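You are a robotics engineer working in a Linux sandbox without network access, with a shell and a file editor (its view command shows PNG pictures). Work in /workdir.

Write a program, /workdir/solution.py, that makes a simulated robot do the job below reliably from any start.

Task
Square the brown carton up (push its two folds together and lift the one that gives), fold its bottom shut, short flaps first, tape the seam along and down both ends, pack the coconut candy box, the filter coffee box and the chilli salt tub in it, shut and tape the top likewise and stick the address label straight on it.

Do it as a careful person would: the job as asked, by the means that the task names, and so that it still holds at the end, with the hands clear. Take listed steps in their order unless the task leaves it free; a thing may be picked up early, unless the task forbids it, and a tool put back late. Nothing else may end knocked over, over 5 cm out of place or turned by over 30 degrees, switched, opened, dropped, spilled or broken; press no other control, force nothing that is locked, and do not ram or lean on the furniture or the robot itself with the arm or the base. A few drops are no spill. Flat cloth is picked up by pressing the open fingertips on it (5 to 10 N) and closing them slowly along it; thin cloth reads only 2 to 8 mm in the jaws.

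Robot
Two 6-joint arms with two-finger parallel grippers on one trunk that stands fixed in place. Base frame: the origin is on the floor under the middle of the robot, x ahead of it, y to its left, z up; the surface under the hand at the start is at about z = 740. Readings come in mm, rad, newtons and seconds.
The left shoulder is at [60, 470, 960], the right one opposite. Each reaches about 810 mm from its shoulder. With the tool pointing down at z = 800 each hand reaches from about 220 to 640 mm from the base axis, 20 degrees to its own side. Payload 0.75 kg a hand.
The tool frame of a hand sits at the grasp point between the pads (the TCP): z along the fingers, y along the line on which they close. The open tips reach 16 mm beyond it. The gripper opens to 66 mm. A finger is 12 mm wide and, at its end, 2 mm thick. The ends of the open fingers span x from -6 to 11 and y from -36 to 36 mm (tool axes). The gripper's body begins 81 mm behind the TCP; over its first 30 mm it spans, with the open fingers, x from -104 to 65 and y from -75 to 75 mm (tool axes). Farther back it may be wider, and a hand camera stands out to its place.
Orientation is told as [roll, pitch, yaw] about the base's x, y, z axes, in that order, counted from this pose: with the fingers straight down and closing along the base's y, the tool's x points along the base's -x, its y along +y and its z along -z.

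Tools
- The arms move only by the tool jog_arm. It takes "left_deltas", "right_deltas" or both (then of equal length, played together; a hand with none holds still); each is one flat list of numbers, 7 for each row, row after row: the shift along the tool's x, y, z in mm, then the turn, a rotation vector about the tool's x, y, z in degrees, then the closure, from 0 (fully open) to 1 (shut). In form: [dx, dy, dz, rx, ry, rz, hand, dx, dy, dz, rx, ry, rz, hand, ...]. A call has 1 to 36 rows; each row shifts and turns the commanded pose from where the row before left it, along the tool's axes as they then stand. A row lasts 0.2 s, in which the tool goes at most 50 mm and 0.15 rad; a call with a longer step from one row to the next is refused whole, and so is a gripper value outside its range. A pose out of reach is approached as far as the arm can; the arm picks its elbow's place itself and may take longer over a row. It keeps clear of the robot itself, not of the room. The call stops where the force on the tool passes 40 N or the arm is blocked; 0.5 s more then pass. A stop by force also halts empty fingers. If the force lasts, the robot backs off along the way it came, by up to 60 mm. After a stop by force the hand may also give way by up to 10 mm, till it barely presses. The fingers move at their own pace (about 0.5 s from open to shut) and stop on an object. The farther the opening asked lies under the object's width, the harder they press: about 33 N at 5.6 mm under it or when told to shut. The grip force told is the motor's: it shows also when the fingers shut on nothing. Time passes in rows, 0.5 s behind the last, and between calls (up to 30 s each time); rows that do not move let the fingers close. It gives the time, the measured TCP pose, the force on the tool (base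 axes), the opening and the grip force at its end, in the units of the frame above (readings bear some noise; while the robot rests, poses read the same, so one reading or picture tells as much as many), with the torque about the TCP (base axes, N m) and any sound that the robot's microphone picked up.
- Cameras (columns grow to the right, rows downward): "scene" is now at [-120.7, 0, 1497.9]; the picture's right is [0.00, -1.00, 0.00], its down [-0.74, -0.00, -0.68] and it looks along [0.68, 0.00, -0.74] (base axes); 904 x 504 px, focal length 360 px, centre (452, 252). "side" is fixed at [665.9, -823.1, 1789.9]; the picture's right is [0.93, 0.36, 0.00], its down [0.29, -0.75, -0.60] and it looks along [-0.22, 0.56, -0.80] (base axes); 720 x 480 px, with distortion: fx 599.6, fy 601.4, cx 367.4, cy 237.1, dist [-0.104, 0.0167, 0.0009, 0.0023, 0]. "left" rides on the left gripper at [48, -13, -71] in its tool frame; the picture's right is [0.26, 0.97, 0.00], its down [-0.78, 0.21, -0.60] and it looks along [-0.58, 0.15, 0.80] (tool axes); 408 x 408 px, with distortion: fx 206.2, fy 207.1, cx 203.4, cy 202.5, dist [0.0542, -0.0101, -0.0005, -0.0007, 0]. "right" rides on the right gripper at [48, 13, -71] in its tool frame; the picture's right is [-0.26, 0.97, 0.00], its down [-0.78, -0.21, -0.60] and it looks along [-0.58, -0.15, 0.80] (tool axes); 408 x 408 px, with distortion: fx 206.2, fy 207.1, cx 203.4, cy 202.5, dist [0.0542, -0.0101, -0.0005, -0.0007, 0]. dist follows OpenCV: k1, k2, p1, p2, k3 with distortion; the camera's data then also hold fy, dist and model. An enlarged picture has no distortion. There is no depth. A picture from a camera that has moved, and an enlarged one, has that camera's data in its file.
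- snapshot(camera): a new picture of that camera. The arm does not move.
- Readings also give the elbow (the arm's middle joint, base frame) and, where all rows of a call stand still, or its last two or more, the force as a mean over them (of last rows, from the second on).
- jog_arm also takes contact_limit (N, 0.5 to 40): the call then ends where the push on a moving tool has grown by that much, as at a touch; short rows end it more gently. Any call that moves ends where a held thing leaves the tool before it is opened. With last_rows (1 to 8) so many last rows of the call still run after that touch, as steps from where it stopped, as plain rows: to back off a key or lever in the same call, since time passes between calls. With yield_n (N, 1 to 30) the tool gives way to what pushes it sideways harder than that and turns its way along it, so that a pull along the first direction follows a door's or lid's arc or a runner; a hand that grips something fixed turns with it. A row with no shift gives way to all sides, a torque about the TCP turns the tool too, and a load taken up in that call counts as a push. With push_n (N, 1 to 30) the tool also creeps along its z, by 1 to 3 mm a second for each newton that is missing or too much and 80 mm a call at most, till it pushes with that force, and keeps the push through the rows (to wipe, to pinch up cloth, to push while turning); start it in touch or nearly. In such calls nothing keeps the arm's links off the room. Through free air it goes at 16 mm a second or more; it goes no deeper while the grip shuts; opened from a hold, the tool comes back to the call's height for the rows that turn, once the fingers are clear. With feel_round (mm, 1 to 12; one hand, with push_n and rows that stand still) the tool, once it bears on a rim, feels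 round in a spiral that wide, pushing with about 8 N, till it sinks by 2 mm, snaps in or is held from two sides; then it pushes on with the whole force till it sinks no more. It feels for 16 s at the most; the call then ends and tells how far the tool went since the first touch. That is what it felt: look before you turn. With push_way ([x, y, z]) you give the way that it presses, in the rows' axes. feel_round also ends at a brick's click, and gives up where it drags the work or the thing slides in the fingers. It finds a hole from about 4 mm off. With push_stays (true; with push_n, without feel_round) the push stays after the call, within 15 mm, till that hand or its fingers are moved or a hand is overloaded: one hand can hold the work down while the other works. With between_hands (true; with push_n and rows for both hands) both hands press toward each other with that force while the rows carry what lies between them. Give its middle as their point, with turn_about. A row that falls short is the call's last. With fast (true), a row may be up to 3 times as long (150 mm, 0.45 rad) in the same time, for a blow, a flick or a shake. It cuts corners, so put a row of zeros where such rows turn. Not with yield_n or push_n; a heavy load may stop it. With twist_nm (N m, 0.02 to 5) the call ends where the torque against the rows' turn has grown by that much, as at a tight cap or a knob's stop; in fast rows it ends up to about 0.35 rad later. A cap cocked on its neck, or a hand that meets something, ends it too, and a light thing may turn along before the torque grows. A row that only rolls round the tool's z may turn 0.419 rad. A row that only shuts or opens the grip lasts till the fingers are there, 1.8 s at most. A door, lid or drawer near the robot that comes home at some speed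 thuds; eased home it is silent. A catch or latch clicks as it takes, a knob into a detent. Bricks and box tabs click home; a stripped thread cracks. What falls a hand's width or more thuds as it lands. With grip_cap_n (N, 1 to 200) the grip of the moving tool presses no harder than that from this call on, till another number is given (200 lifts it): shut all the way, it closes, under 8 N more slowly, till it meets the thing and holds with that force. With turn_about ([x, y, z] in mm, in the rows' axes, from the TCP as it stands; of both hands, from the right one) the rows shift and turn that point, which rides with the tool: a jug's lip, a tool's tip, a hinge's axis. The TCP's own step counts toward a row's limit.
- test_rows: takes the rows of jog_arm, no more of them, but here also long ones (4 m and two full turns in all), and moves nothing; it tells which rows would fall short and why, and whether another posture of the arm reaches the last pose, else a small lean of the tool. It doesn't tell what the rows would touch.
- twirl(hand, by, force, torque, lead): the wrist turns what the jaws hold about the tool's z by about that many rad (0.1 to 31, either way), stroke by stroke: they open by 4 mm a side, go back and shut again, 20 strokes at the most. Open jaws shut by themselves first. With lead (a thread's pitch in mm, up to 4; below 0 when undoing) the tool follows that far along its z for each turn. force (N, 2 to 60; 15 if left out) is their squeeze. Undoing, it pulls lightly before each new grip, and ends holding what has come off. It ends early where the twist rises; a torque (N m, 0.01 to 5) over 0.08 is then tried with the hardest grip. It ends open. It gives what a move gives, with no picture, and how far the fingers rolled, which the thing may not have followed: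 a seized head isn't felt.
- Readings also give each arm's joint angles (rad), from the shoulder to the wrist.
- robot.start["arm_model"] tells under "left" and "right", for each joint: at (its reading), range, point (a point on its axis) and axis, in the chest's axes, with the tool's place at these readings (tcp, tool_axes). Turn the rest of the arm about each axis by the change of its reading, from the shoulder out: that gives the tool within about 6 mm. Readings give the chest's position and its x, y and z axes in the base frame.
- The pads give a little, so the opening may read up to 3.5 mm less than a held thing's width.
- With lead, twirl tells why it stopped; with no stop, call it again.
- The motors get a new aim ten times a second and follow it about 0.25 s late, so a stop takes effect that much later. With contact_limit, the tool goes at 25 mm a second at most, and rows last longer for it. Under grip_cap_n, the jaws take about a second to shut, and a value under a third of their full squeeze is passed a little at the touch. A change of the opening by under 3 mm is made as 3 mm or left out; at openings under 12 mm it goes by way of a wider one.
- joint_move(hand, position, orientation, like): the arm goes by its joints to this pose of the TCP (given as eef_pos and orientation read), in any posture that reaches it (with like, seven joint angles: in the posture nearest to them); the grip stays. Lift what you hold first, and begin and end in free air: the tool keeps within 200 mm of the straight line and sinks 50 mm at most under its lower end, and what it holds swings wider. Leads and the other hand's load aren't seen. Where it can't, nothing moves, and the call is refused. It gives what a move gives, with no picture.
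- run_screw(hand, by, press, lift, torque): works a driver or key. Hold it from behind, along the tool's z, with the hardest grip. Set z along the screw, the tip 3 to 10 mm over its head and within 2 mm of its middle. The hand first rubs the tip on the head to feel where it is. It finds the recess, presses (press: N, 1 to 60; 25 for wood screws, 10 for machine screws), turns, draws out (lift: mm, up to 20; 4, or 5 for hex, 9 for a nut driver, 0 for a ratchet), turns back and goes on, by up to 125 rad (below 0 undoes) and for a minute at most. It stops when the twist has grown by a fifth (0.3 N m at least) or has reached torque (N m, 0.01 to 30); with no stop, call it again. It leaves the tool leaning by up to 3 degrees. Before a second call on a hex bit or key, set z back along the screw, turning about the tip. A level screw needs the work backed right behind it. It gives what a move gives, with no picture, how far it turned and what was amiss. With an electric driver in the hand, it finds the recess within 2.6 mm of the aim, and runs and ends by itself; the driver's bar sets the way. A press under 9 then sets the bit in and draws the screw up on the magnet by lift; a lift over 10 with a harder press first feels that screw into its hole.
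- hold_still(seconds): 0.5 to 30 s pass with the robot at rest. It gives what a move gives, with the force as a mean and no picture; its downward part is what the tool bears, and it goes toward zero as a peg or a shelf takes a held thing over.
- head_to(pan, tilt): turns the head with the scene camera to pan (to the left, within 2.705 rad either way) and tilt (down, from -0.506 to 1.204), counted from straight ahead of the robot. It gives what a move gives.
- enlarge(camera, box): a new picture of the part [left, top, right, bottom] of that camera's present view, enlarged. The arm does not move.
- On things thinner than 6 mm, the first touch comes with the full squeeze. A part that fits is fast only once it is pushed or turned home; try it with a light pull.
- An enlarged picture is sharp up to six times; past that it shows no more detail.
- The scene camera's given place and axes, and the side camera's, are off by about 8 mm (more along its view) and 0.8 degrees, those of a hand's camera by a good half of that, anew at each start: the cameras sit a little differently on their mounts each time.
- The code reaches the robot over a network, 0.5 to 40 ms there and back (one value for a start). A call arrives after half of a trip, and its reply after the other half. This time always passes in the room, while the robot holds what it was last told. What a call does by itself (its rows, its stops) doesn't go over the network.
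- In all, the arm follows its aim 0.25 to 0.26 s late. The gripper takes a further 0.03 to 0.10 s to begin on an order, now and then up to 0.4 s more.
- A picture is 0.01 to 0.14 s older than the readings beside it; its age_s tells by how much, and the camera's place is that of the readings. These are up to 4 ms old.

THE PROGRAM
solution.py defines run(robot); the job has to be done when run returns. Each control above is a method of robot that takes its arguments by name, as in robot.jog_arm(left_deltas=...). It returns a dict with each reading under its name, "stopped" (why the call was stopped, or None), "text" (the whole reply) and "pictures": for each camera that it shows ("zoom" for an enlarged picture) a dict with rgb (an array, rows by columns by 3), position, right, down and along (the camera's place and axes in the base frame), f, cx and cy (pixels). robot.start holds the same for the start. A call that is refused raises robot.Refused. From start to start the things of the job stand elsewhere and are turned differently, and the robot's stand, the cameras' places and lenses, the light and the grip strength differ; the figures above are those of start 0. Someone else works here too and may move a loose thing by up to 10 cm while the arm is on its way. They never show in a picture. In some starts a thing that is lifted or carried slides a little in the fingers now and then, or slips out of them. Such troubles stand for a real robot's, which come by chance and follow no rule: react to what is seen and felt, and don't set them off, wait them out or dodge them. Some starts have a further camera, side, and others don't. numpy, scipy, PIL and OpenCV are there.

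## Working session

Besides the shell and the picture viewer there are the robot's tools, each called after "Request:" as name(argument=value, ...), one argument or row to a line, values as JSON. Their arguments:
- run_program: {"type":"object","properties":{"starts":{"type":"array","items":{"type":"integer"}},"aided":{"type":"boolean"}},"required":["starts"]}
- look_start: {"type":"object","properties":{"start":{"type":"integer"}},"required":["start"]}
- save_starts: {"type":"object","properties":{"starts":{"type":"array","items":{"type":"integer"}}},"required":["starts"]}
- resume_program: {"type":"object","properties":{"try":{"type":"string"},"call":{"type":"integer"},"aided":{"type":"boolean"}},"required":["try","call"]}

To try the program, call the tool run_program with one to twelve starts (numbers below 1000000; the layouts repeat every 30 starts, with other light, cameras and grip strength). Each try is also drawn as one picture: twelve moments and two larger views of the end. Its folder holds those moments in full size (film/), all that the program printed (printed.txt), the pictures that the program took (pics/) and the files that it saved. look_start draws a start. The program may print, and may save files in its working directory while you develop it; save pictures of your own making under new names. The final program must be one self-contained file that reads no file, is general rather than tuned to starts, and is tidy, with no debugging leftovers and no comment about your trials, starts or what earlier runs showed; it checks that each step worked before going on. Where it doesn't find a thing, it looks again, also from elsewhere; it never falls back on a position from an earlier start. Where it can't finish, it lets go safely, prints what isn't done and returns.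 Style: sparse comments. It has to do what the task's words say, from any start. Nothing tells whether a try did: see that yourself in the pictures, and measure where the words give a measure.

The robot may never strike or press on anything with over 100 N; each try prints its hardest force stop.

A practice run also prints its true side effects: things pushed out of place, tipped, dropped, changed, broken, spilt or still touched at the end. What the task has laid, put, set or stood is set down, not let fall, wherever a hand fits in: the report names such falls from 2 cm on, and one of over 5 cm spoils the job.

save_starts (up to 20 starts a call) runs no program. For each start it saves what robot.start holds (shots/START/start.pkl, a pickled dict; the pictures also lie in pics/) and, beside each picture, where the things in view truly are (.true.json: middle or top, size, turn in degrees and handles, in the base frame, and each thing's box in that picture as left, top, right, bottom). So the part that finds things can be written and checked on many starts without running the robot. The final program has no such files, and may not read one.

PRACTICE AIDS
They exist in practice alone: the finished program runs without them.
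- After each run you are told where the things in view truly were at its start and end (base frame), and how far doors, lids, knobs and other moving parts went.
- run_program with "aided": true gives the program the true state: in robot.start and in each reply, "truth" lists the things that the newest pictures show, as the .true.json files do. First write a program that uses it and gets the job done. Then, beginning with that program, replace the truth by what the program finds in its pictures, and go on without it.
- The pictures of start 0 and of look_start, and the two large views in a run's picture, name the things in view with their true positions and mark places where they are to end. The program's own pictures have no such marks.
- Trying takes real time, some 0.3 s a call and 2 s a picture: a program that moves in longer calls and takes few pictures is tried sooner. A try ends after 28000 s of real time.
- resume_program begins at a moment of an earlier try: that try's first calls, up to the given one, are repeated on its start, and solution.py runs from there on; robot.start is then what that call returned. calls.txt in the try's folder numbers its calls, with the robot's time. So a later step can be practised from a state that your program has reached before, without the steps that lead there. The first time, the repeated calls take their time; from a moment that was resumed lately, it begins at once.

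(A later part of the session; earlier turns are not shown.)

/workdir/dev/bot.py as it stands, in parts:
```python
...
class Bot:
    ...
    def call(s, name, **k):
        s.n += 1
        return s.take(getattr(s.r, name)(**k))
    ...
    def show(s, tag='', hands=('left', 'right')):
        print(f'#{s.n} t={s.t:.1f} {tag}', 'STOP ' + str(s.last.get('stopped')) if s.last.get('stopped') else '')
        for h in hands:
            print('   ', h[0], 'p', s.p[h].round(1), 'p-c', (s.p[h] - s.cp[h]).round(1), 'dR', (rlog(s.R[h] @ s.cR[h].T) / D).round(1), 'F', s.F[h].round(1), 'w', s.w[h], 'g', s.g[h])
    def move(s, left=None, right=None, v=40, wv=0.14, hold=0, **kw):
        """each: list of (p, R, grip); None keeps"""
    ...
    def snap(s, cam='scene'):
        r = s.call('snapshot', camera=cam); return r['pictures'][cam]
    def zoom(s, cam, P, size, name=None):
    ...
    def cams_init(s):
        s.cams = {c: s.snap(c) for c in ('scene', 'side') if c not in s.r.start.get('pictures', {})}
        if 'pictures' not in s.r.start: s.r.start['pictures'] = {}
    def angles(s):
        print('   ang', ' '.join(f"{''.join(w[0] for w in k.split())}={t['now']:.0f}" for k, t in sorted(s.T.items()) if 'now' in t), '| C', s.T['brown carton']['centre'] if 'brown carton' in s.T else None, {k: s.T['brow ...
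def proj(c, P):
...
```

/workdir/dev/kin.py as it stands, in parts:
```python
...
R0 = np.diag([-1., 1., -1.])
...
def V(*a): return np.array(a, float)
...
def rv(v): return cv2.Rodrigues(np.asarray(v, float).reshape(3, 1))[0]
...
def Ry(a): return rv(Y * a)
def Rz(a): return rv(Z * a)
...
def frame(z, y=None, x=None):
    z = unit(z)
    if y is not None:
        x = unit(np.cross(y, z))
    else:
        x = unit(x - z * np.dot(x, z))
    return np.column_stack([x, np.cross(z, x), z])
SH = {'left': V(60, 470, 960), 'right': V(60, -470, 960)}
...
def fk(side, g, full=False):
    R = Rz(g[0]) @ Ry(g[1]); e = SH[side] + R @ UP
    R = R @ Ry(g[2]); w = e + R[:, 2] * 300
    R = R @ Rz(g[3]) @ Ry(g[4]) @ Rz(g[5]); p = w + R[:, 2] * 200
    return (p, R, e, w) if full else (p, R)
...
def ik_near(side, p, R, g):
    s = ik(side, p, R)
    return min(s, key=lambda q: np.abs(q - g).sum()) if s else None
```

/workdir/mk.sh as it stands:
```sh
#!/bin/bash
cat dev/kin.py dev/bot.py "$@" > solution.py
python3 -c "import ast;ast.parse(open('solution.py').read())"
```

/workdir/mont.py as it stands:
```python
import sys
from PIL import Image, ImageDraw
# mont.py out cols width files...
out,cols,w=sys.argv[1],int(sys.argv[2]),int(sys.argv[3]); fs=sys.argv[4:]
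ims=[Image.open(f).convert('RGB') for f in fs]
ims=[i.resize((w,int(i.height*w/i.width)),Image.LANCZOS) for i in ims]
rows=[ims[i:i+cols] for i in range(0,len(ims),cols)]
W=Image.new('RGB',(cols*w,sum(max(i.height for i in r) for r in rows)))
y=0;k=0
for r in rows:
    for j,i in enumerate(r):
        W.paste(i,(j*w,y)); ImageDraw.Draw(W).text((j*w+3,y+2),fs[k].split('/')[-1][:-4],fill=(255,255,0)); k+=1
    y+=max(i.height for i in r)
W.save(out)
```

View /workdir/v/a.png

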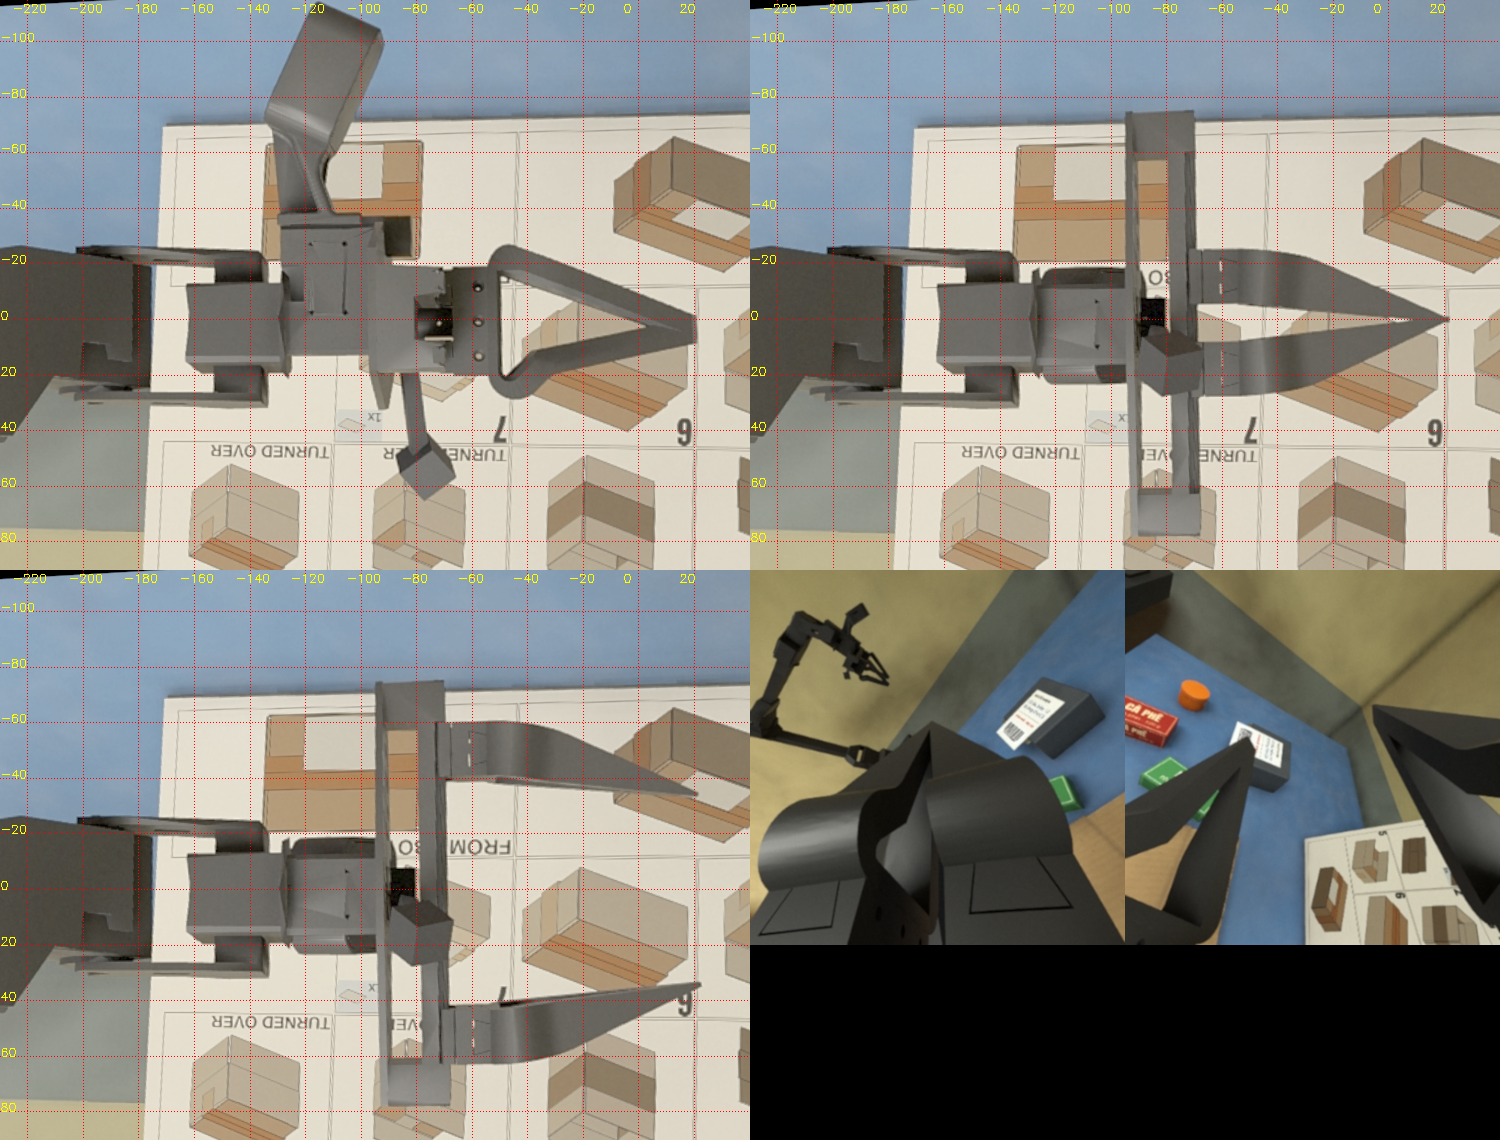

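View /workdir/v/b.png

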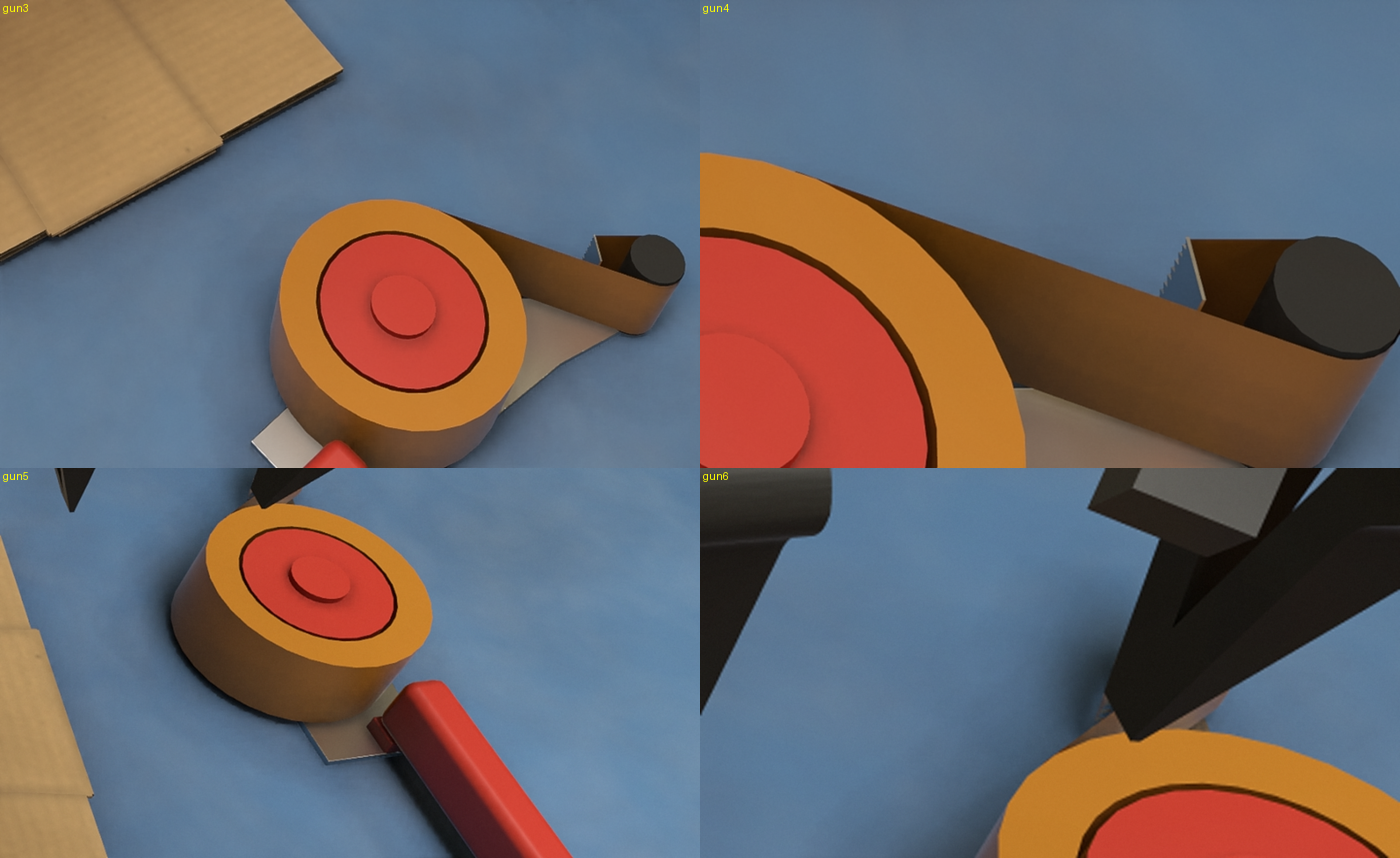

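```bash
cd /workdir
cat > /tmp/a.py <<'E'
import sys,pickle; sys.path.insert(0,'dev')
exec(open('dev/kin.py').read()+open('dev/bot.py').read())
c=json.load(open('runs/004_start0/pics/009_zoom.json')); c={k:np.array(v) for k,v in c.items()}; c['rgb']=np.array(Image.open('runs/004_start0/pics/009_zoom.png').convert('RGB'))
G=V(423,-498,0); R=Rz(33*D)
ims=[]
for zz in (794,784,742):
    s=0.26
    xs=np.arange(-180,180,s); ys=np.arange(70,-75,-s)
    P=G+xs[None,:,None]*R[:,0]+ys[:,None,None]*R[:,1]+Z*zz
    u=proj(c,P).astype(np.float32)
    im=cv2.remap(c['rgb'],u[...,0],u[...,1],cv2.INTER_CUBIC)
    im=(255*(im/255.)**0.7).astype(np.uint8)
    for x in range(-160,180,20):
        k=int((x+180)/s); im[::4,k]=(0,255,0); cv2.putText(im,str(x),(k-15,12),0,0.45,(255,255,0))
    for y in range(-60,70,20):
        k=int((70-y)/s); im[k,::4]=(0,255,0); cv2.putText(im,str(y),(0,k),0,0.45,(255,255,0))
    ims.append(im)
Image.fromarray(np.vstack([ims[0],ims[2]])).save('v/a.png')
E
python3 /tmp/a.py
```

```text
(no output)
```

View /workdir/v/a.png

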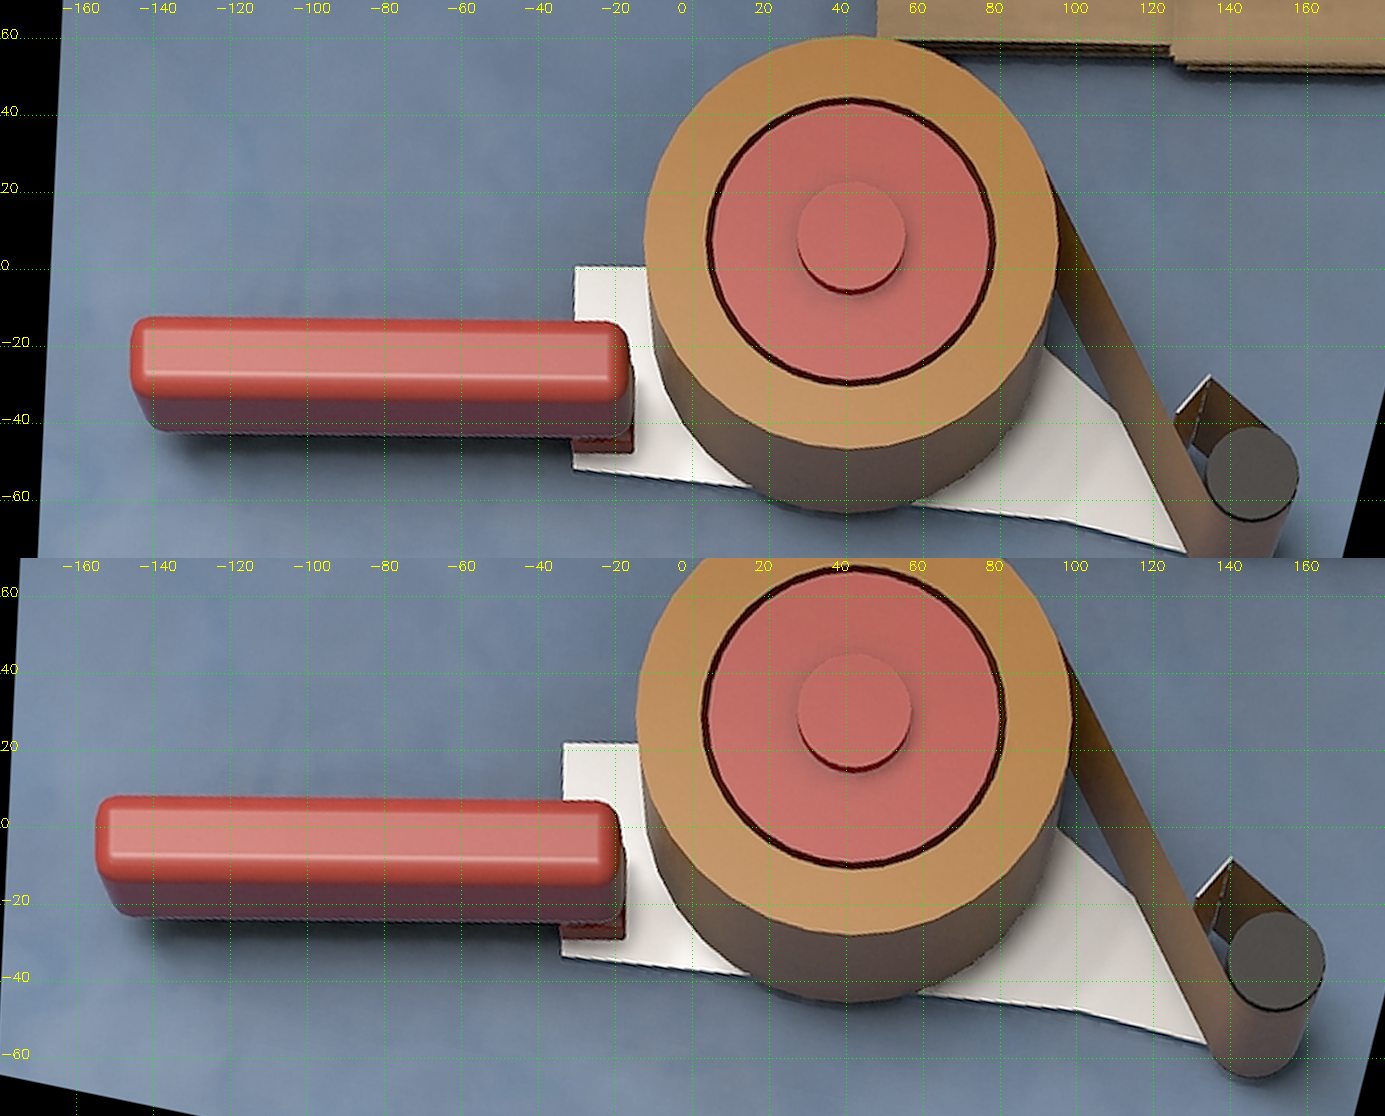

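```bash
cd /workdir
cat > dev/e2.py <<'E'
def tip(P,R): return (V(*P)-R[:,2]*16-R[:,0]*3,R,1)
def run(robot):
    b = Bot(robot); b.cams_init()
    RL=frame(V(0.15,-0.5,-0.85),x=Y*1); RR=frame(V(0,0.37,-0.93),x=-Y)
    RL=frame(V(0.15,-0.5,-0.85),x=-X)
    b.move(left=tip((400,55,880),RL), right=tip((400,-356,880),RR))
    b.move(left=tip((400,55,742),RL), right=tip((400,-356,740),RR),v=20); b.show()
    b.move(left=tip((400,42,742),RL), right=tip((400,-325,740),RR),v=5); b.show()
    b.zoom('scene',V(400,-130,800),380,'s1'); b.angles()
    for k,a in enumerate((10,25,45,70,90,105)):
        r=146 
        b.move(right=tip((400,-180-r*math.cos(a*D)-0,741+r*math.sin(a*D)),RR),v=10); b.show(str(a),['right'])
        b.snap(); b.angles()
        if a in (25,90): b.zoom('scene',V(400,-130,800),380,f's{2+k}')
    b.move(right=tip((400,-300,900),RR),v=15)
    b.snap(); b.angles()
    b.call('hold_still',seconds=5)
    b.snap(); b.angles()
    b.zoom('scene',V(400,-130,800),380,'s9')
E
./mk.sh dev/e2.py
```

```text
(no output)
```

Request:
run_program(
  starts=[14],
  aided=true,
)

```text
start 14: the program ran to its end; ended at 26 s after 23 calls; force stops 0; side effects: parcel label is still touched; picture: runs/008_start14/film.png
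truly, at the start (base frame, mm): brown carton middle [400.0, -70.0, 742.0], turned -90.0 degrees; coconut candy box middle [340.0, 151.0, 757.0], turned -47.0 degrees; brown carton inside top [355.0, -70.0, 823.0], turned -90.0 degrees; filter coffee box middle [300.0, 336.0, 760.0], turned 100.0 degrees; chilli salt tub middle [428.0, 280.0, 763.0], turned 5.0 degrees; address label middle [505.0, 210.0, 815.0], turned -90.0 degrees; brown carton left bottom flap middle [313.0, -40.0, 748.0], turned to 0.0 degrees (shut 90.0, open 0.0); brown carton front bottom flap middle [309.0, -70.0, 742.0], turned to 0.0 degrees (shut 90.0, open 0.0); brown carton left wall middle [400.0, -40.0, 748.0], turned to 2.0 degrees (shut 90.0, open 0.0); brown carton back bottom flap middle [309.0, -230.0, 751.0], turned to 0.0 degrees (shut 90.0, open 0.0); brown carton back wall middle [400.0, -230.0, 751.0], turned to 178.0 degrees (shut 90.0, open 0.0); brown carton right bottom flap middle [313.0, -260.0, 745.0], turned to -0.0 degrees (shut 90.0, open 0.0); brown carton left top flap middle [487.0, -40.0, 748.0], turned to 0.0 degrees (shut 90.0, open 0.0); brown carton front top flap middle [491.0, -70.0, 742.0], turned to 0.0 degrees (shut 90.0, open 0.0); brown carton right wall middle [400.0, -260.0, 745.0], turned to 2.0 degrees (shut 90.0, open 0.0); brown carton back top flap middle [491.0, -230.0, 751.0], turned to 0.0 degrees (shut 90.0, open 0.0)
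truly, at the end (base frame, mm): brown carton middle [428.0, -31.0, 742.0], turned -87.0 degrees; coconut candy box middle [340.0, 151.0, 757.0], turned -47.0 degrees; brown carton inside top [384.0, -33.0, 823.0], turned -87.0 degrees; filter coffee box middle [300.0, 336.0, 760.0], turned 100.0 degrees; chilli salt tub middle [428.0, 280.0, 763.0], turned 5.0 degrees; address label middle [505.0, 210.0, 816.0], turned -90.0 degrees; brown carton left wall middle [427.0, -1.0, 748.0], turned to 2.0 degrees (shut 90.0, open 0.0); brown carton left top flap middle [514.0, 4.0, 748.0], turned to 0.3 degrees (shut 90.0, open 0.0); brown carton left bottom flap middle [339.0, -5.0, 748.0], turned to 0.3 degrees (shut 90.0, open 0.0); brown carton front top flap middle [520.0, -26.0, 742.0], turned to 0.0 degrees (shut 90.0, open 0.0); label feeder middle [531.0, 210.0, 777.0], turned -90.0 degrees; brown carton front bottom flap middle [337.0, -36.0, 742.0], turned to 0.0 degrees (shut 90.0, open 0.0); brown carton right wall middle [438.0, -221.0, 745.0], turned to 2.0 degrees (shut 90.0, open 0.0); brown carton right bottom flap middle [351.0, -225.0, 745.0], turned to -0.0 degrees (shut 90.0, open 0.0); brown carton back wall middle [437.0, -191.0, 751.0], turned to 178.0 degrees (shut 90.0, open 0.0); brown carton back bottom flap middle [345.0, -195.0, 751.0], turned to 0.4 degrees (shut 90.0, open 0.0)
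truly, parts that move: brown carton left bottom flap turns from 90 (shut) to 0 (open) degrees: 0 at the start, 0 to 0.3 on the way, 0.3 at the end; brown carton front bottom flap turns from 90 (shut) to 0 (open) degrees: 0 at the start, 0 to 0 on the way, 0 at the end; brown carton left wall turns from 90 (shut) to 0 (open) degrees: 2 at the start, 2 to 2.1 on the way, 2 at the end; brown carton back bottom flap turns from 90 (shut) to 0 (open) degrees: 0 at the start, 0 to 0.4 on the way, 0.4 at the end; brown carton back wall turns from 90 (shut) to 0 (open) degrees: 178 at the start, 177.9 to 178 on the way, 178 at the end; brown carton right bottom flap turns from 90 (shut) to 0 (open) degrees: -0 at the start, -0 to -0 on the way, -0 at the end; brown carton left top flap turns from 90 (shut) to 0 (open) degrees: 0 at the start, 0 to 0.3 on the way, 0.3 at the end; brown carton front top flap turns from 90 (shut) to 0 (open) degrees: 0 at the start, 0 to 0 on the way, 0 at the end
 0.42  2.13  0.67  0.63 -1.92]
   ang bbf=0 btf=0 bw=178 fbf=0 ftf=0 lbf=0 ltf=0 lw=2 rbf=-0 rtf=-0 rw=2 | C [398.0, -66.0, 748.0] {'yaw': -89.0, 'tilt': 3}
#7 t=9.6 25 
    r p [ 401.8 -333.6  811.5] p-c [  1.8 -18.2  -7.2] dR [-0.1  0.5 -2.4] F [ -1.  -11.2  -5.2] w 0.0 g [ 0.18  0.32  2.11  0.58  0.72 -1.79]
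   ang bbf=0 btf=0 bw=178 fbf=0 ftf=0 lbf=0 ltf=0 lw=2 rbf=-0 rtf=-0 rw=2 | C [400.0, -62.0, 758.0] {'yaw': -89.0, 'tilt': 9}
#10 t=11.7 45 
    r p [ 409.5 -318.1  855.8] p-c [  9.5 -31.7  -4.4] dR [-0.6  0.  -3.9] F [ -1.5 -17.1  -0.1] w 0.0 g [ 0.23  0.23  2.05  0.49  0.81 -1.61]
   ang bbf=0 btf=0 bw=178 fbf=0 ftf=0 lbf=0 ltf=0 lw=2 rbf=-0 rtf=-0 rw=2 | C [405.0, -53.0, 771.0] {'yaw': -89.0, 'tilt': 16}
STOPPED 12 stopped in row 7 (right hand): the arm was blocked; the commanded pose is now the measured one
#12 t=13.7 70 STOP stopped in row 7 (right hand): the arm was blocked; the commanded pose is now the measured one
    r p [ 426.5 -299.7  886.1] p-c [0. 0. 0.] dR [0. 0. 0.] F [3.  0.2 2.6] w 0.0 g [ 0.28  0.21  1.96  0.42  0.86 -1.44]
   ang bbf=0 btf=0 bw=178 fbf=0 ftf=0 lbf=0 ltf=0 lw=2 rbf=-0 rtf=-0 rw=2 | C [414.0, -43.0, 780.0] {'yaw': -87.0, 'tilt': 21}
STOPPED 14 stopped in row 11 (right hand): the arm was blocked (hand on something outside); the commanded pose is now the measured one
#14 t=16.3 90 STOP stopped in row 11 (right hand): the arm was blocked (hand on something outside); the commanded pose is now the measured one
    r p [ 440.5 -280.   896.9] p-c [0. 0. 0.] dR [0. 0. 0.] F [5.  1.7 0.4] w 0.0 g [ 0.33  0.23  1.87  0.36  0.88 -1.3 ]
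   ang bbf=0 btf=0 bw=178 fbf=0 ftf=0 lbf=0 ltf=0 lw=2 rbf=-0 rtf=-0 rw=2 | C [425.0, -26.0, 783.0] {'yaw': -86.0, 'tilt': 22}
STOPPED 17 stopped in row 10 (right hand): the arm was blocked (hand on something outside); the commanded pose is now the measured one
#17 t=19.1 105 STOP stopped in row 10 (right hand): the arm was blocked (hand on something outside); the commanded pose is now the measured one
    r p [ 452.9 -271.8  903.3] p-c [0. 0. 0.] dR [0. 0. 0.] F [3.2 1.7 0.1] w 0.0 g [ 0.35  0.25  1.82  0.33  0.87 -1.22]
   ang bbf=0 btf=0 bw=178 fbf=0 ftf=0 lbf=0 ltf=0 lw=2 rbf=-0 rtf=-0 rw=2 | C [432.0, -21.0, 785.0] {'yaw': -85.0, 'tilt': 23}
   ang bbf=0 btf=0 bw=178 fbf=0 ftf=0 lbf=0 ltf=0 lw=2 rbf=-0 rtf=-0 rw=2 | C [428.0, -31.0, 742.0] {'yaw': -87.0, 'tilt': 0}
   ang bbf=0 btf=0 bw=178 fbf=0 ftf=0 lbf=0 ltf=0 lw=2 rbf=-0 rtf=-0 rw=2 | C [428.0, -31.0, 742.0] {'yaw': -87.0, 'tilt': 0}
```

```bash
cd /workdir; head -12 runs/008_start14/printed.txt | cut -c1-200; python3 mont.py v/a.png 2 700 runs/008_start14/s[1369].png
```

```text
#2 t=4.9  
    l p [399.9  60.  760.2] p-c [-0.7 -3.2  4.2] dR [-0.1  0.2 -0.4] F [-5.4  5.4  7.8] w 0.0 g [-0.78  0.69  1.71 -0.83  0.35 -0.08]
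    r p [ 402.4 -354.6  760.3] p-c [2.4 4.5 4.3] dR [ 1.  -0.5 -0.4] F [ 0.7 -0.9  3.8] w 0.0 g [ 0.11  0.46  2.13  0.72  0.61 -2.07]
#3 t=6.8  
    l p [408.8  58.3 760.3] p-c [8.2 8.1 4.3] dR [0.3 0.1 0.8] F [-6.5 12.   7.3] w 0.0 g [-0.78  0.71  1.68 -0.77  0.36 -0.16]
    r p [ 401.3 -340.4  756.5] p-c [  1.3 -12.3   0.5] dR [ 0.5 -0.  -1.8] F [ -6.  -10.1   3.9] w 0.0 g [ 0.16  0.47  2.13  0.73  0.58 -2.01]
   ang bbf=0 btf=0 bw=178 fbf=0 ftf=0 lbf=0 ltf=0 lw=2 rbf=-0 rtf=-0 rw=2 | C [399.0, -67.0, 742.0] {'yaw': -89.0, 'tilt': 0}
#5 t=8.3 10 
    r p [ 400.4 -339.6  775.6] p-c [  0.4 -12.7  -6.7] dR [ 0.3  0.5 -2. ] F [ 0.  -9.1 -6.8] w 0.0 g [ 0.16  0.42  2.13  0.67  0.63 -1.92]
   ang bbf=0 btf=0 bw=178 fbf=0 ftf=0 lbf=0 ltf=0 lw=2 rbf=-0 rtf=-0 rw=2 | C [398.0, -66.0, 748.0] {'yaw': -89.0, 'tilt': 3}
#7 t=9.6 25 
    r p [ 401.8 -333.6  811.5] p-c [  1.8 -18.2  -7.2] dR [-0.1  0.5 -2.4] F [ -1.  -11.2  -5.2] w 0.0 g [ 0.18  0.32  2.11  0.58  0.72 -1.79]
```

View /workdir/v/a.png

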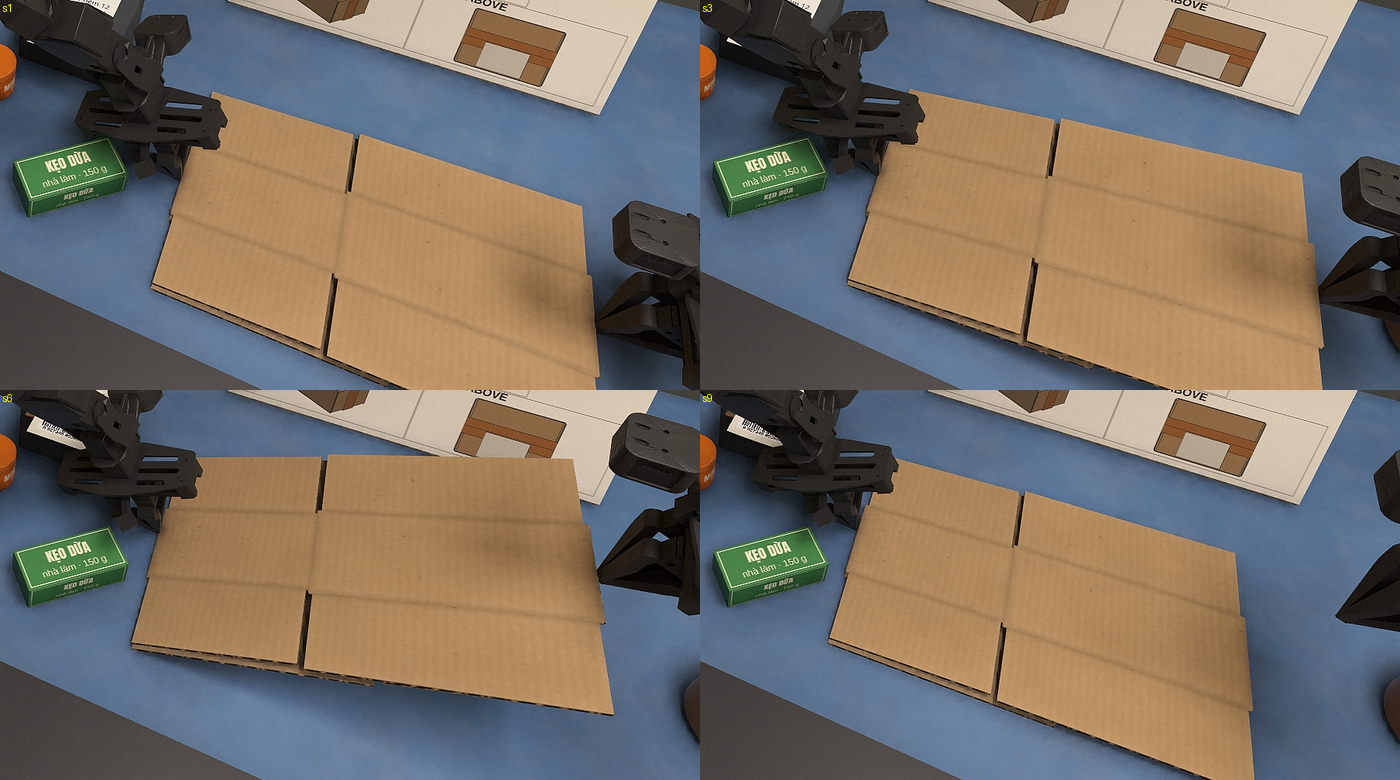

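```bash
cd /workdir; cat > dev/e2.py <<'E'
def tip(P,R): return (V(*P)-R[:,2]*16-R[:,0]*3,R,1)
def run(robot):
    b = Bot(robot); b.cams_init()
    RR=frame(V(0,0.37,-0.93),x=-Y)
    RL=frame(V(0.15,-0.5,-0.85),x=-X)
    b.move(left=tip((395,55,880),RL), right=tip((400,-356,880),RR))
    b.move(left=tip((395,55,738),RL), right=tip((400,-356,738),RR),v=20)
    b.move(left=tip((385,34,738),RL), right=tip((400,-328,738),RR),v=5); b.show()
    for f in (15,22,30,30):
        mid=b.cR['right'].T@((b.p['left']-b.p['right'])/2)
        r=b.move(left=(None,),right=(None,),hold=12,push_n=f,between_hands=True,turn_about=list(mid)); b.show(str(f))
        print(r['text'].split('\n')[-1])
        b.snap(); b.angles()
    b.zoom('scene',V(400,-130,800),380,'s1'); b.angles()
    for k in range(3):
        r=b.move(left=(None,),right=(b.cp['right']+Z*15,),v=2,push_n=30,between_hands=True); b.show(str(f))
        b.snap(); b.angles()
    b.zoom('scene',V(400,-130,800),380,'s9')
E
./mk.sh dev/e2.py
```

```text
(no output)
```

Request:
run_program(
  starts=[14],
  aided=true,
)

```text
start 14: the program ran to its end; ended at 21 s after 19 calls; force stops 4, the hardest at 40 N; side effects: parcel is still touched; parcel right is still touched; parcel left is still touched; parcel does not stay where it was left; picture: runs/009_start14/film.png
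truly, at the start (base frame, mm): brown carton middle [400.0, -70.0, 742.0], turned -90.0 degrees; coconut candy box middle [340.0, 151.0, 757.0], turned -47.0 degrees; brown carton inside top [355.0, -70.0, 823.0], turned -90.0 degrees; filter coffee box middle [300.0, 336.0, 760.0], turned 100.0 degrees; chilli salt tub middle [428.0, 280.0, 763.0], turned 5.0 degrees; address label middle [505.0, 210.0, 815.0], turned -90.0 degrees; brown carton left bottom flap middle [313.0, -40.0, 748.0], turned to 0.0 degrees (shut 90.0, open 0.0); brown carton front bottom flap middle [309.0, -70.0, 742.0], turned to 0.0 degrees (shut 90.0, open 0.0); brown carton left wall middle [400.0, -40.0, 748.0], turned to 2.0 degrees (shut 90.0, open 0.0); brown carton back bottom flap middle [309.0, -230.0, 751.0], turned to 0.0 degrees (shut 90.0, open 0.0); brown carton back wall middle [400.0, -230.0, 751.0], turned to 178.0 degrees (shut 90.0, open 0.0); brown carton right bottom flap middle [313.0, -260.0, 745.0], turned to -0.0 degrees (shut 90.0, open 0.0); brown carton left top flap middle [487.0, -40.0, 748.0], turned to 0.0 degrees (shut 90.0, open 0.0); brown carton front top flap middle [491.0, -70.0, 742.0], turned to 0.0 degrees (shut 90.0, open 0.0); brown carton right wall middle [400.0, -260.0, 745.0], turned to 2.0 degrees (shut 90.0, open 0.0); brown carton back top flap middle [491.0, -230.0, 751.0], turned to 0.0 degrees (shut 90.0, open 0.0)
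truly, at the end (base frame, mm): brown carton middle [494.0, -92.0, 743.0], turned -100.0 degrees; coconut candy box middle [340.0, 151.0, 757.0], turned -47.0 degrees; brown carton inside top [451.0, -83.0, 825.0], turned -100.0 degrees; filter coffee box middle [300.0, 336.0, 760.0], turned 100.0 degrees; chilli salt tub middle [428.0, 280.0, 763.0], turned 5.0 degrees; address label middle [505.0, 210.0, 815.0], turned -90.0 degrees; brown carton right wall middle [462.0, -279.0, 753.0], turned to 5.4 degrees (shut 90.0, open 0.0); brown carton left wall middle [500.0, -61.0, 754.0], turned to 5.4 degrees (shut 90.0, open 0.0); red tape gun middle [419.0, -486.0, 769.0], turned 10.0 degrees; brown carton left bottom flap middle [413.0, -47.0, 754.0], turned to 0.0 degrees (shut 90.0, open 0.0); brown carton back wall middle [467.0, -248.0, 764.0], turned to 174.6 degrees (shut 90.0, open 0.0); brown carton right top flap middle [548.0, -293.0, 753.0], turned to -0.0 degrees (shut 90.0, open 0.0); brown carton right bottom flap middle [376.0, -264.0, 753.0], turned to -0.0 degrees (shut 90.0, open 0.0); brown carton left top flap middle [586.0, -76.0, 754.0], turned to 0.0 degrees (shut 90.0, open 0.0); brown carton front bottom flap middle [404.0, -76.0, 743.0], turned to 0.0 degrees (shut 90.0, open 0.0); brown carton back top flap middle [557.0, -264.0, 764.0], turned to 0.0 degrees (shut 90.0, open 0.0)
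truly, parts that move: brown carton left bottom flap turns from 90 (shut) to 0 (open) degrees: 0 at the start, 0 to 0 on the way, 0 at the end; brown carton front bottom flap turns from 90 (shut) to 0 (open) degrees: 0 at the start, 0 to 0 on the way, 0 at the end; brown carton left wall turns from 90 (shut) to 0 (open) degrees: 2 at the start, 2 to 5.5 on the way, 5.4 at the end; brown carton back bottom flap turns from 90 (shut) to 0 (open) degrees: 0 at the start, 0 to 0 on the way, 0 at the end; brown carton back wall turns from 90 (shut) to 0 (open) degrees: 178 at the start, 174.6 to 178 on the way, 174.6 at the end; brown carton right bottom flap turns from 90 (shut) to 0 (open) degrees: -0 at the start, -0 to -0 on the way, -0 at the end; brown carton left top flap turns from 90 (shut) to 0 (open) degrees: 0 at the start, 0 to 0 on the way, 0 at the end; brown carton front top flap turns from 90 (shut) to 0 (open) degrees: 0 at the start, 0 to 0 on the way, 0 at the end
 passed its limit at 40 N (the readings are from after the stop); the commanded pose is now the measured one
    l p [446.1  42.7 760.2] p-c [0. 0. 0.] dR [0. 0. 0.] F [ 5.9 -6.7 -0.4] w 0.0 g [-0.77  0.8   1.47 -0.44  0.45 -0.57]
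    r p [ 426.1 -354.9  756.4] p-c [0. 0. 0.] dR [0. 0. 0.] F [ 5.3 -0.2 -0.2] w 0.0 g [ 0.14  0.48  2.11  0.72  0.51 -1.85]
stopped in row 9 (left hand): the force on the tool passed its limit at 40 N (the readings are from after the stop); the commanded pose is now the measured one
   ang bbf=0 btf=0 bw=178 fbf=0 ftf=0 lbf=0 ltf=0 lw=2 rbf=-0 rtf=-0 rw=2 | C [444.0, -83.0, 742.0] {'yaw': -94.0, 'tilt': 0}
   ang bbf=0 btf=0 bw=178 fbf=0 ftf=0 lbf=0 ltf=0 lw=2 rbf=-0 rtf=-0 rw=2 | C [444.0, -83.0, 742.0] {'yaw': -94.0, 'tilt': 0}
#13 t=17.8 30 
    l p [474.1  37.5 760.2] p-c [28.  -5.2  0. ] dR [1.9 0.1 3.2] F [-14.3  31.   15. ] w 0.0 g [-0.76  0.86  1.32 -0.29  0.53 -0.74]
    r p [ 433.2 -359.1  759.3] p-c [  7.1  -4.2 -12.1] dR [-1.7  1.3 -5.2] F [ -3.2 -24.9  -7.4] w 0.0 g [ 0.14  0.48  2.08  0.61  0.51 -1.66]
   ang bbf=0 btf=0 bw=176 fbf=0 ftf=0 lbf=0 ltf=0 lw=4 rbf=-0 rtf=-0 rw=4 | C [467.0, -88.0, 742.0] {'yaw': -97.0, 'tilt': 0}
STOPPED 15 stopped in row 4 (right hand): the arm was blocked; the commanded pose is now the measured one
#15 t=19.0 30 STOP stopped in row 4 (right hand): the arm was blocked; the commanded pose is now the measured one
    l p [483.   37.1 760.2] p-c [0. 0. 0.] dR [0. 0. 0.] F [ 5.7 -5.4  0.5] w 0.0 g [-0.75  0.88  1.27 -0.27  0.56 -0.78]
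    r p [ 438.5 -358.9  765. ] p-c [0. 0. 0.] dR [0. 0. 0.] F [0.6 0.1 1.7] w 0.0 g [ 0.14  0.47  2.07  0.6   0.51 -1.62]
   ang bbf=0 btf=0 bw=175 fbf=0 ftf=0 lbf=0 ltf=0 lw=5 rbf=-0 rtf=-0 rw=5 | C [475.0, -89.0, 742.0] {'yaw': -98.0, 'tilt': 0}
STOPPED 17 stopped in row 8 (left hand): the force on the tool passed its limit at 40 N (the readings are from after the stop); the commanded pose is now the measured one
#17 t=21.3 30 STOP stopped in row 8 (left hand): the force on the tool passed its limit at 40 N (the readings are from after the stop); the commanded pose is now the measured one
    l p [504.8  34.1 759.9] p-c [0. 0. 0.] dR [0. 0. 0.] F [ 7.  -6.3 -0.3] w 0.0 g [-0.74  0.95  1.11 -0.17  0.67 -0.9 ]
    r p [ 447.9 -360.2  769.2] p-c [0. 0. 0.] dR [0. 0. 0.] F [ 2.2 -0.1 -0.1] w 0.0 g [ 0.16  0.47  2.04  0.51  0.52 -1.44]
   ang bbf=0 btf=0 bw=175 fbf=0 ftf=0 lbf=0 ltf=0 lw=5 rbf=-0 rtf=-0 rw=5 | C [494.0, -92.0, 743.0] {'yaw': -100.0, 'tilt': 1}
```

```bash
cd /workdir
cat > dev/e4.py <<'E'
import pickle
def run(robot):
    b = Bot(robot); rs=np.random.RandomState(0); log=[]
    for i in range(60):
        w={}
        for h,sg in (('left',1),('right',-1)):
            if i%3==0:
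                P=V(rs.uniform(300,450),sg*rs.uniform(150,450),rs.uniform(930,1080)); R=rv(V(-sg*0.5,-0.2,0)+rs.uniform(-.35,.35,3))@R0
            else:
                P=b.cp[h]+rs.uniform(-20,20,3); R=rv(rs.uniform(-.1,.1,3))@b.cR[h]
            w[h]=(P,R,0)
        b.move(**w,hold=4)
        for h in SH: log.append((h,b.cp[h],b.cR[h],b.p[h],b.R[h],b.g[h],b.F[h],b.tq[h]))
    pickle.dump(log,open('o.pkl','wb'))
E
./mk.sh dev/e4.py
```

```text
(no output)
```

Request:
run_program(
  starts=[14],
)

```text
start 14: the program ran to its end; ended at 112 s after 60 calls; force stops 0; side effects: none; picture: runs/010_start14/film.png
truly, at the start (base frame, mm): brown carton middle [400.0, -70.0, 742.0], turned -90.0 degrees; coconut candy box middle [340.0, 151.0, 757.0], turned -47.0 degrees; brown carton inside top [355.0, -70.0, 823.0], turned -90.0 degrees; filter coffee box middle [300.0, 336.0, 760.0], turned 100.0 degrees; chilli salt tub middle [428.0, 280.0, 763.0], turned 5.0 degrees; address label middle [505.0, 210.0, 815.0], turned -90.0 degrees; brown carton left bottom flap middle [313.0, -40.0, 748.0], turned to 0.0 degrees (shut 90.0, open 0.0); brown carton front bottom flap middle [309.0, -70.0, 742.0], turned to 0.0 degrees (shut 90.0, open 0.0); brown carton left wall middle [400.0, -40.0, 748.0], turned to 2.0 degrees (shut 90.0, open 0.0); brown carton back bottom flap middle [309.0, -230.0, 751.0], turned to 0.0 degrees (shut 90.0, open 0.0); brown carton back wall middle [400.0, -230.0, 751.0], turned to 178.0 degrees (shut 90.0, open 0.0); brown carton right bottom flap middle [313.0, -260.0, 745.0], turned to -0.0 degrees (shut 90.0, open 0.0); brown carton left top flap middle [487.0, -40.0, 748.0], turned to 0.0 degrees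 (shut 90.0, open 0.0); brown carton front top flap middle [491.0, -70.0, 742.0], turned to 0.0 degrees (shut 90.0, open 0.0); brown carton right wall middle [400.0, -260.0, 745.0], turned to 2.0 degrees (shut 90.0, open 0.0); brown carton back top flap middle [491.0, -230.0, 751.0], turned to 0.0 degrees (shut 90.0, open 0.0)
truly, at the end (base frame, mm): brown carton middle [400.0, -70.0, 742.0], turned -90.0 degrees; coconut candy box middle [340.0, 151.0, 757.0], turned -47.0 degrees; brown carton inside top [355.0, -70.0, 823.0], turned -90.0 degrees; filter coffee box middle [300.0, 336.0, 760.0], turned 100.0 degrees; chilli salt tub middle [428.0, 280.0, 763.0], turned 5.0 degrees; address label middle [505.0, 210.0, 815.0], turned -90.0 degrees; brown carton back wall middle [400.0, -230.0, 751.0], turned to 178.0 degrees (shut 90.0, open 0.0); brown carton right wall middle [400.0, -260.0, 745.0], turned to 2.0 degrees (shut 90.0, open 0.0); brown carton back bottom flap middle [309.0, -230.0, 751.0], turned to 0.0 degrees (shut 90.0, open 0.0); brown carton back top flap middle [491.0, -230.0, 751.0], turned to 0.0 degrees (shut 90.0, open 0.0); brown carton right bottom flap middle [313.0, -260.0, 745.0], turned to -0.0 degrees (shut 90.0, open 0.0); brown carton right top flap middle [488.0, -260.0, 745.0], turned to -0.0 degrees (shut 90.0, open 0.0); brown carton left wall middle [400.0, -40.0, 748.0], turned to 2.0 degrees (shut 90.0, open 0.0); brown carton front bottom flap middle [309.0, -70.0, 742.0], turned to 0.0 degrees (shut 90.0, open 0.0); brown carton front top flap middle [491.0, -70.0, 742.0], turned to 0.0 degrees (shut 90.0, open 0.0); brown carton left bottom flap middle [313.0, -40.0, 748.0], turned to 0.0 degrees (shut 90.0, open 0.0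)
truly, parts that move: brown carton left bottom flap turns from 90 (shut) to 0 (open) degrees: 0 at the start, 0 to 0 on the way, 0 at the end; brown carton front bottom flap turns from 90 (shut) to 0 (open) degrees: 0 at the start, 0 to 0 on the way, 0 at the end; brown carton left wall turns from 90 (shut) to 0 (open) degrees: 2 at the start, 2 to 2 on the way, 2 at the end; brown carton back bottom flap turns from 90 (shut) to 0 (open) degrees: 0 at the start, 0 to 0 on the way, 0 at the end; brown carton back wall turns from 90 (shut) to 0 (open) degrees: 178 at the start, 178 to 178 on the way, 178 at the end; brown carton right bottom flap turns from 90 (shut) to 0 (open) degrees: -0 at the start, -0 to -0 on the way, -0 at the end; brown carton left top flap turns from 90 (shut) to 0 (open) degrees: 0 at the start, 0 to 0 on the way, 0 at the end; brown carton front top flap turns from 90 (shut) to 0 (open) degrees: 0 at the start, 0 to 0 on the way, 0 at the end
```

```bash
cd /workdir; cat >> dev/kin.py <<'E'
def jac(side, g, at=None):
    p, R, e, w = fk(side, g, True)
    at = p if at is None else at
    A = Rz(g[0]); B = A @ Ry(g[1] + g[2]); C = B @ Rz(g[3])
    ax = [Z, A[:, 1], A[:, 1], B[:, 2], C[:, 1], R[:, 2]]
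    pt = [SH[side], SH[side], e, w, w, w]
    return np.array([np.r_[np.cross(a, at - o) / 1000, a] for a, o in zip(ax, pt)]).T
E
cat > /tmp/a.py <<'E'
import sys,pickle
exec(open('dev/kin.py').read())
L=pickle.load(open('runs/010_start14/o.pkl','rb'))
for hh in SH:
  E=[];T=[];fe=[]
  for h,cp,cR,p,R,g,F,tq in L:
    if h!=hh: continue
    gc=ik_near(h,cp,cR,g)
    if gc is None: continue
    E.append(gc-g); T.append(-jac(h,g).T@np.r_[F,tq]); fe.append(fk(h,g)[0]-p)
  E=np.array(E);T=np.array(T)
  print(np.std(fe,0))
  for j in range(6):
    m=np.abs(E[:,j])<0.06
    k,c=np.polyfit(E[m,j],T[m,j],1); print(hh,j,m.sum(),'k %.1f c %.2f'%(k,c),'r %.2f'%np.corrcoef(E[m,j],T[m,j])[0,1],'err pct',np.percentile(E[m,j],[5,25,50,75,95])*1000,'tau',np.percentile(T[m,j],[5,25,50,75,95]))
E
python3 /tmp/a.py
```

```text
[0.19 0.22 0.33]
left 0 60 k 30.5 c 0.21 r 0.26 err pct [-17.91  -7.87  -4.26  -1.37   1.8 ] tau [-0.89 -0.42 -0.01  0.53  1.13]
left 1 60 k 10.5 c -0.26 r 0.12 err pct [-14.22  -6.36  -2.07   4.11   9.83] tau [-1.04 -0.63 -0.28  0.    0.64]
left 2 60 k 194.0 c 0.63 r 0.77 err pct [-18.16 -11.54  -5.89   2.93   7.34] tau [-2.95 -2.3  -1.01  1.83  2.47]
left 3 60 k 2.8 c -0.09 r 0.06 err pct [ 2.44  8.92 11.59 16.22 25.94] tau [-0.61 -0.34 -0.09  0.26  0.43]
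left 4 60 k -17.3 c -0.12 r -0.08 err pct [-12.16  -7.85  -3.31   0.35   4.8 ] tau [-1.61 -1.31 -0.06  1.21  1.61]
left 5 60 k 2.2 c 0.03 r 0.31 err pct [-25.43 -14.99  -8.18  -3.5    3.13] tau [-0.09 -0.06  0.02  0.06  0.11]
[0.24 0.25 0.27]
right 0 60 k 13.7 c -0.11 r 0.14 err pct [-6.4   0.    4.57 10.8  14.17] tau [-1.1  -0.6  -0.01  0.4   1.11]
right 1 60 k 6.1 c -0.32 r 0.10 err pct [-10.96  -3.69   4.71   9.    13.47] tau [-1.35 -0.65 -0.24 -0.02  0.52]
right 2 60 k 217.8 c 2.05 r 0.86 err pct [-24.65 -19.28 -11.63  -4.56  -0.78] tau [-3.04 -2.48 -1.16  1.67  2.45]
right 3 60 k 8.1 c 0.17 r 0.16 err pct [-23.76 -17.68 -13.74  -9.09  -1.99] tau [-0.53 -0.2   0.03  0.3   0.76]
right 4 60 k -8.0 c -0.22 r -0.03 err pct [-7.6  -4.41 -0.54  3.43  8.56] tau [-1.72 -1.37 -0.48  1.    1.77]
right 5 60 k 2.4 c -0.03 r 0.27 err pct [-4.06  5.09 10.39 14.19 22.31] tau [-0.12 -0.06 -0.02  0.06  0.11]
```

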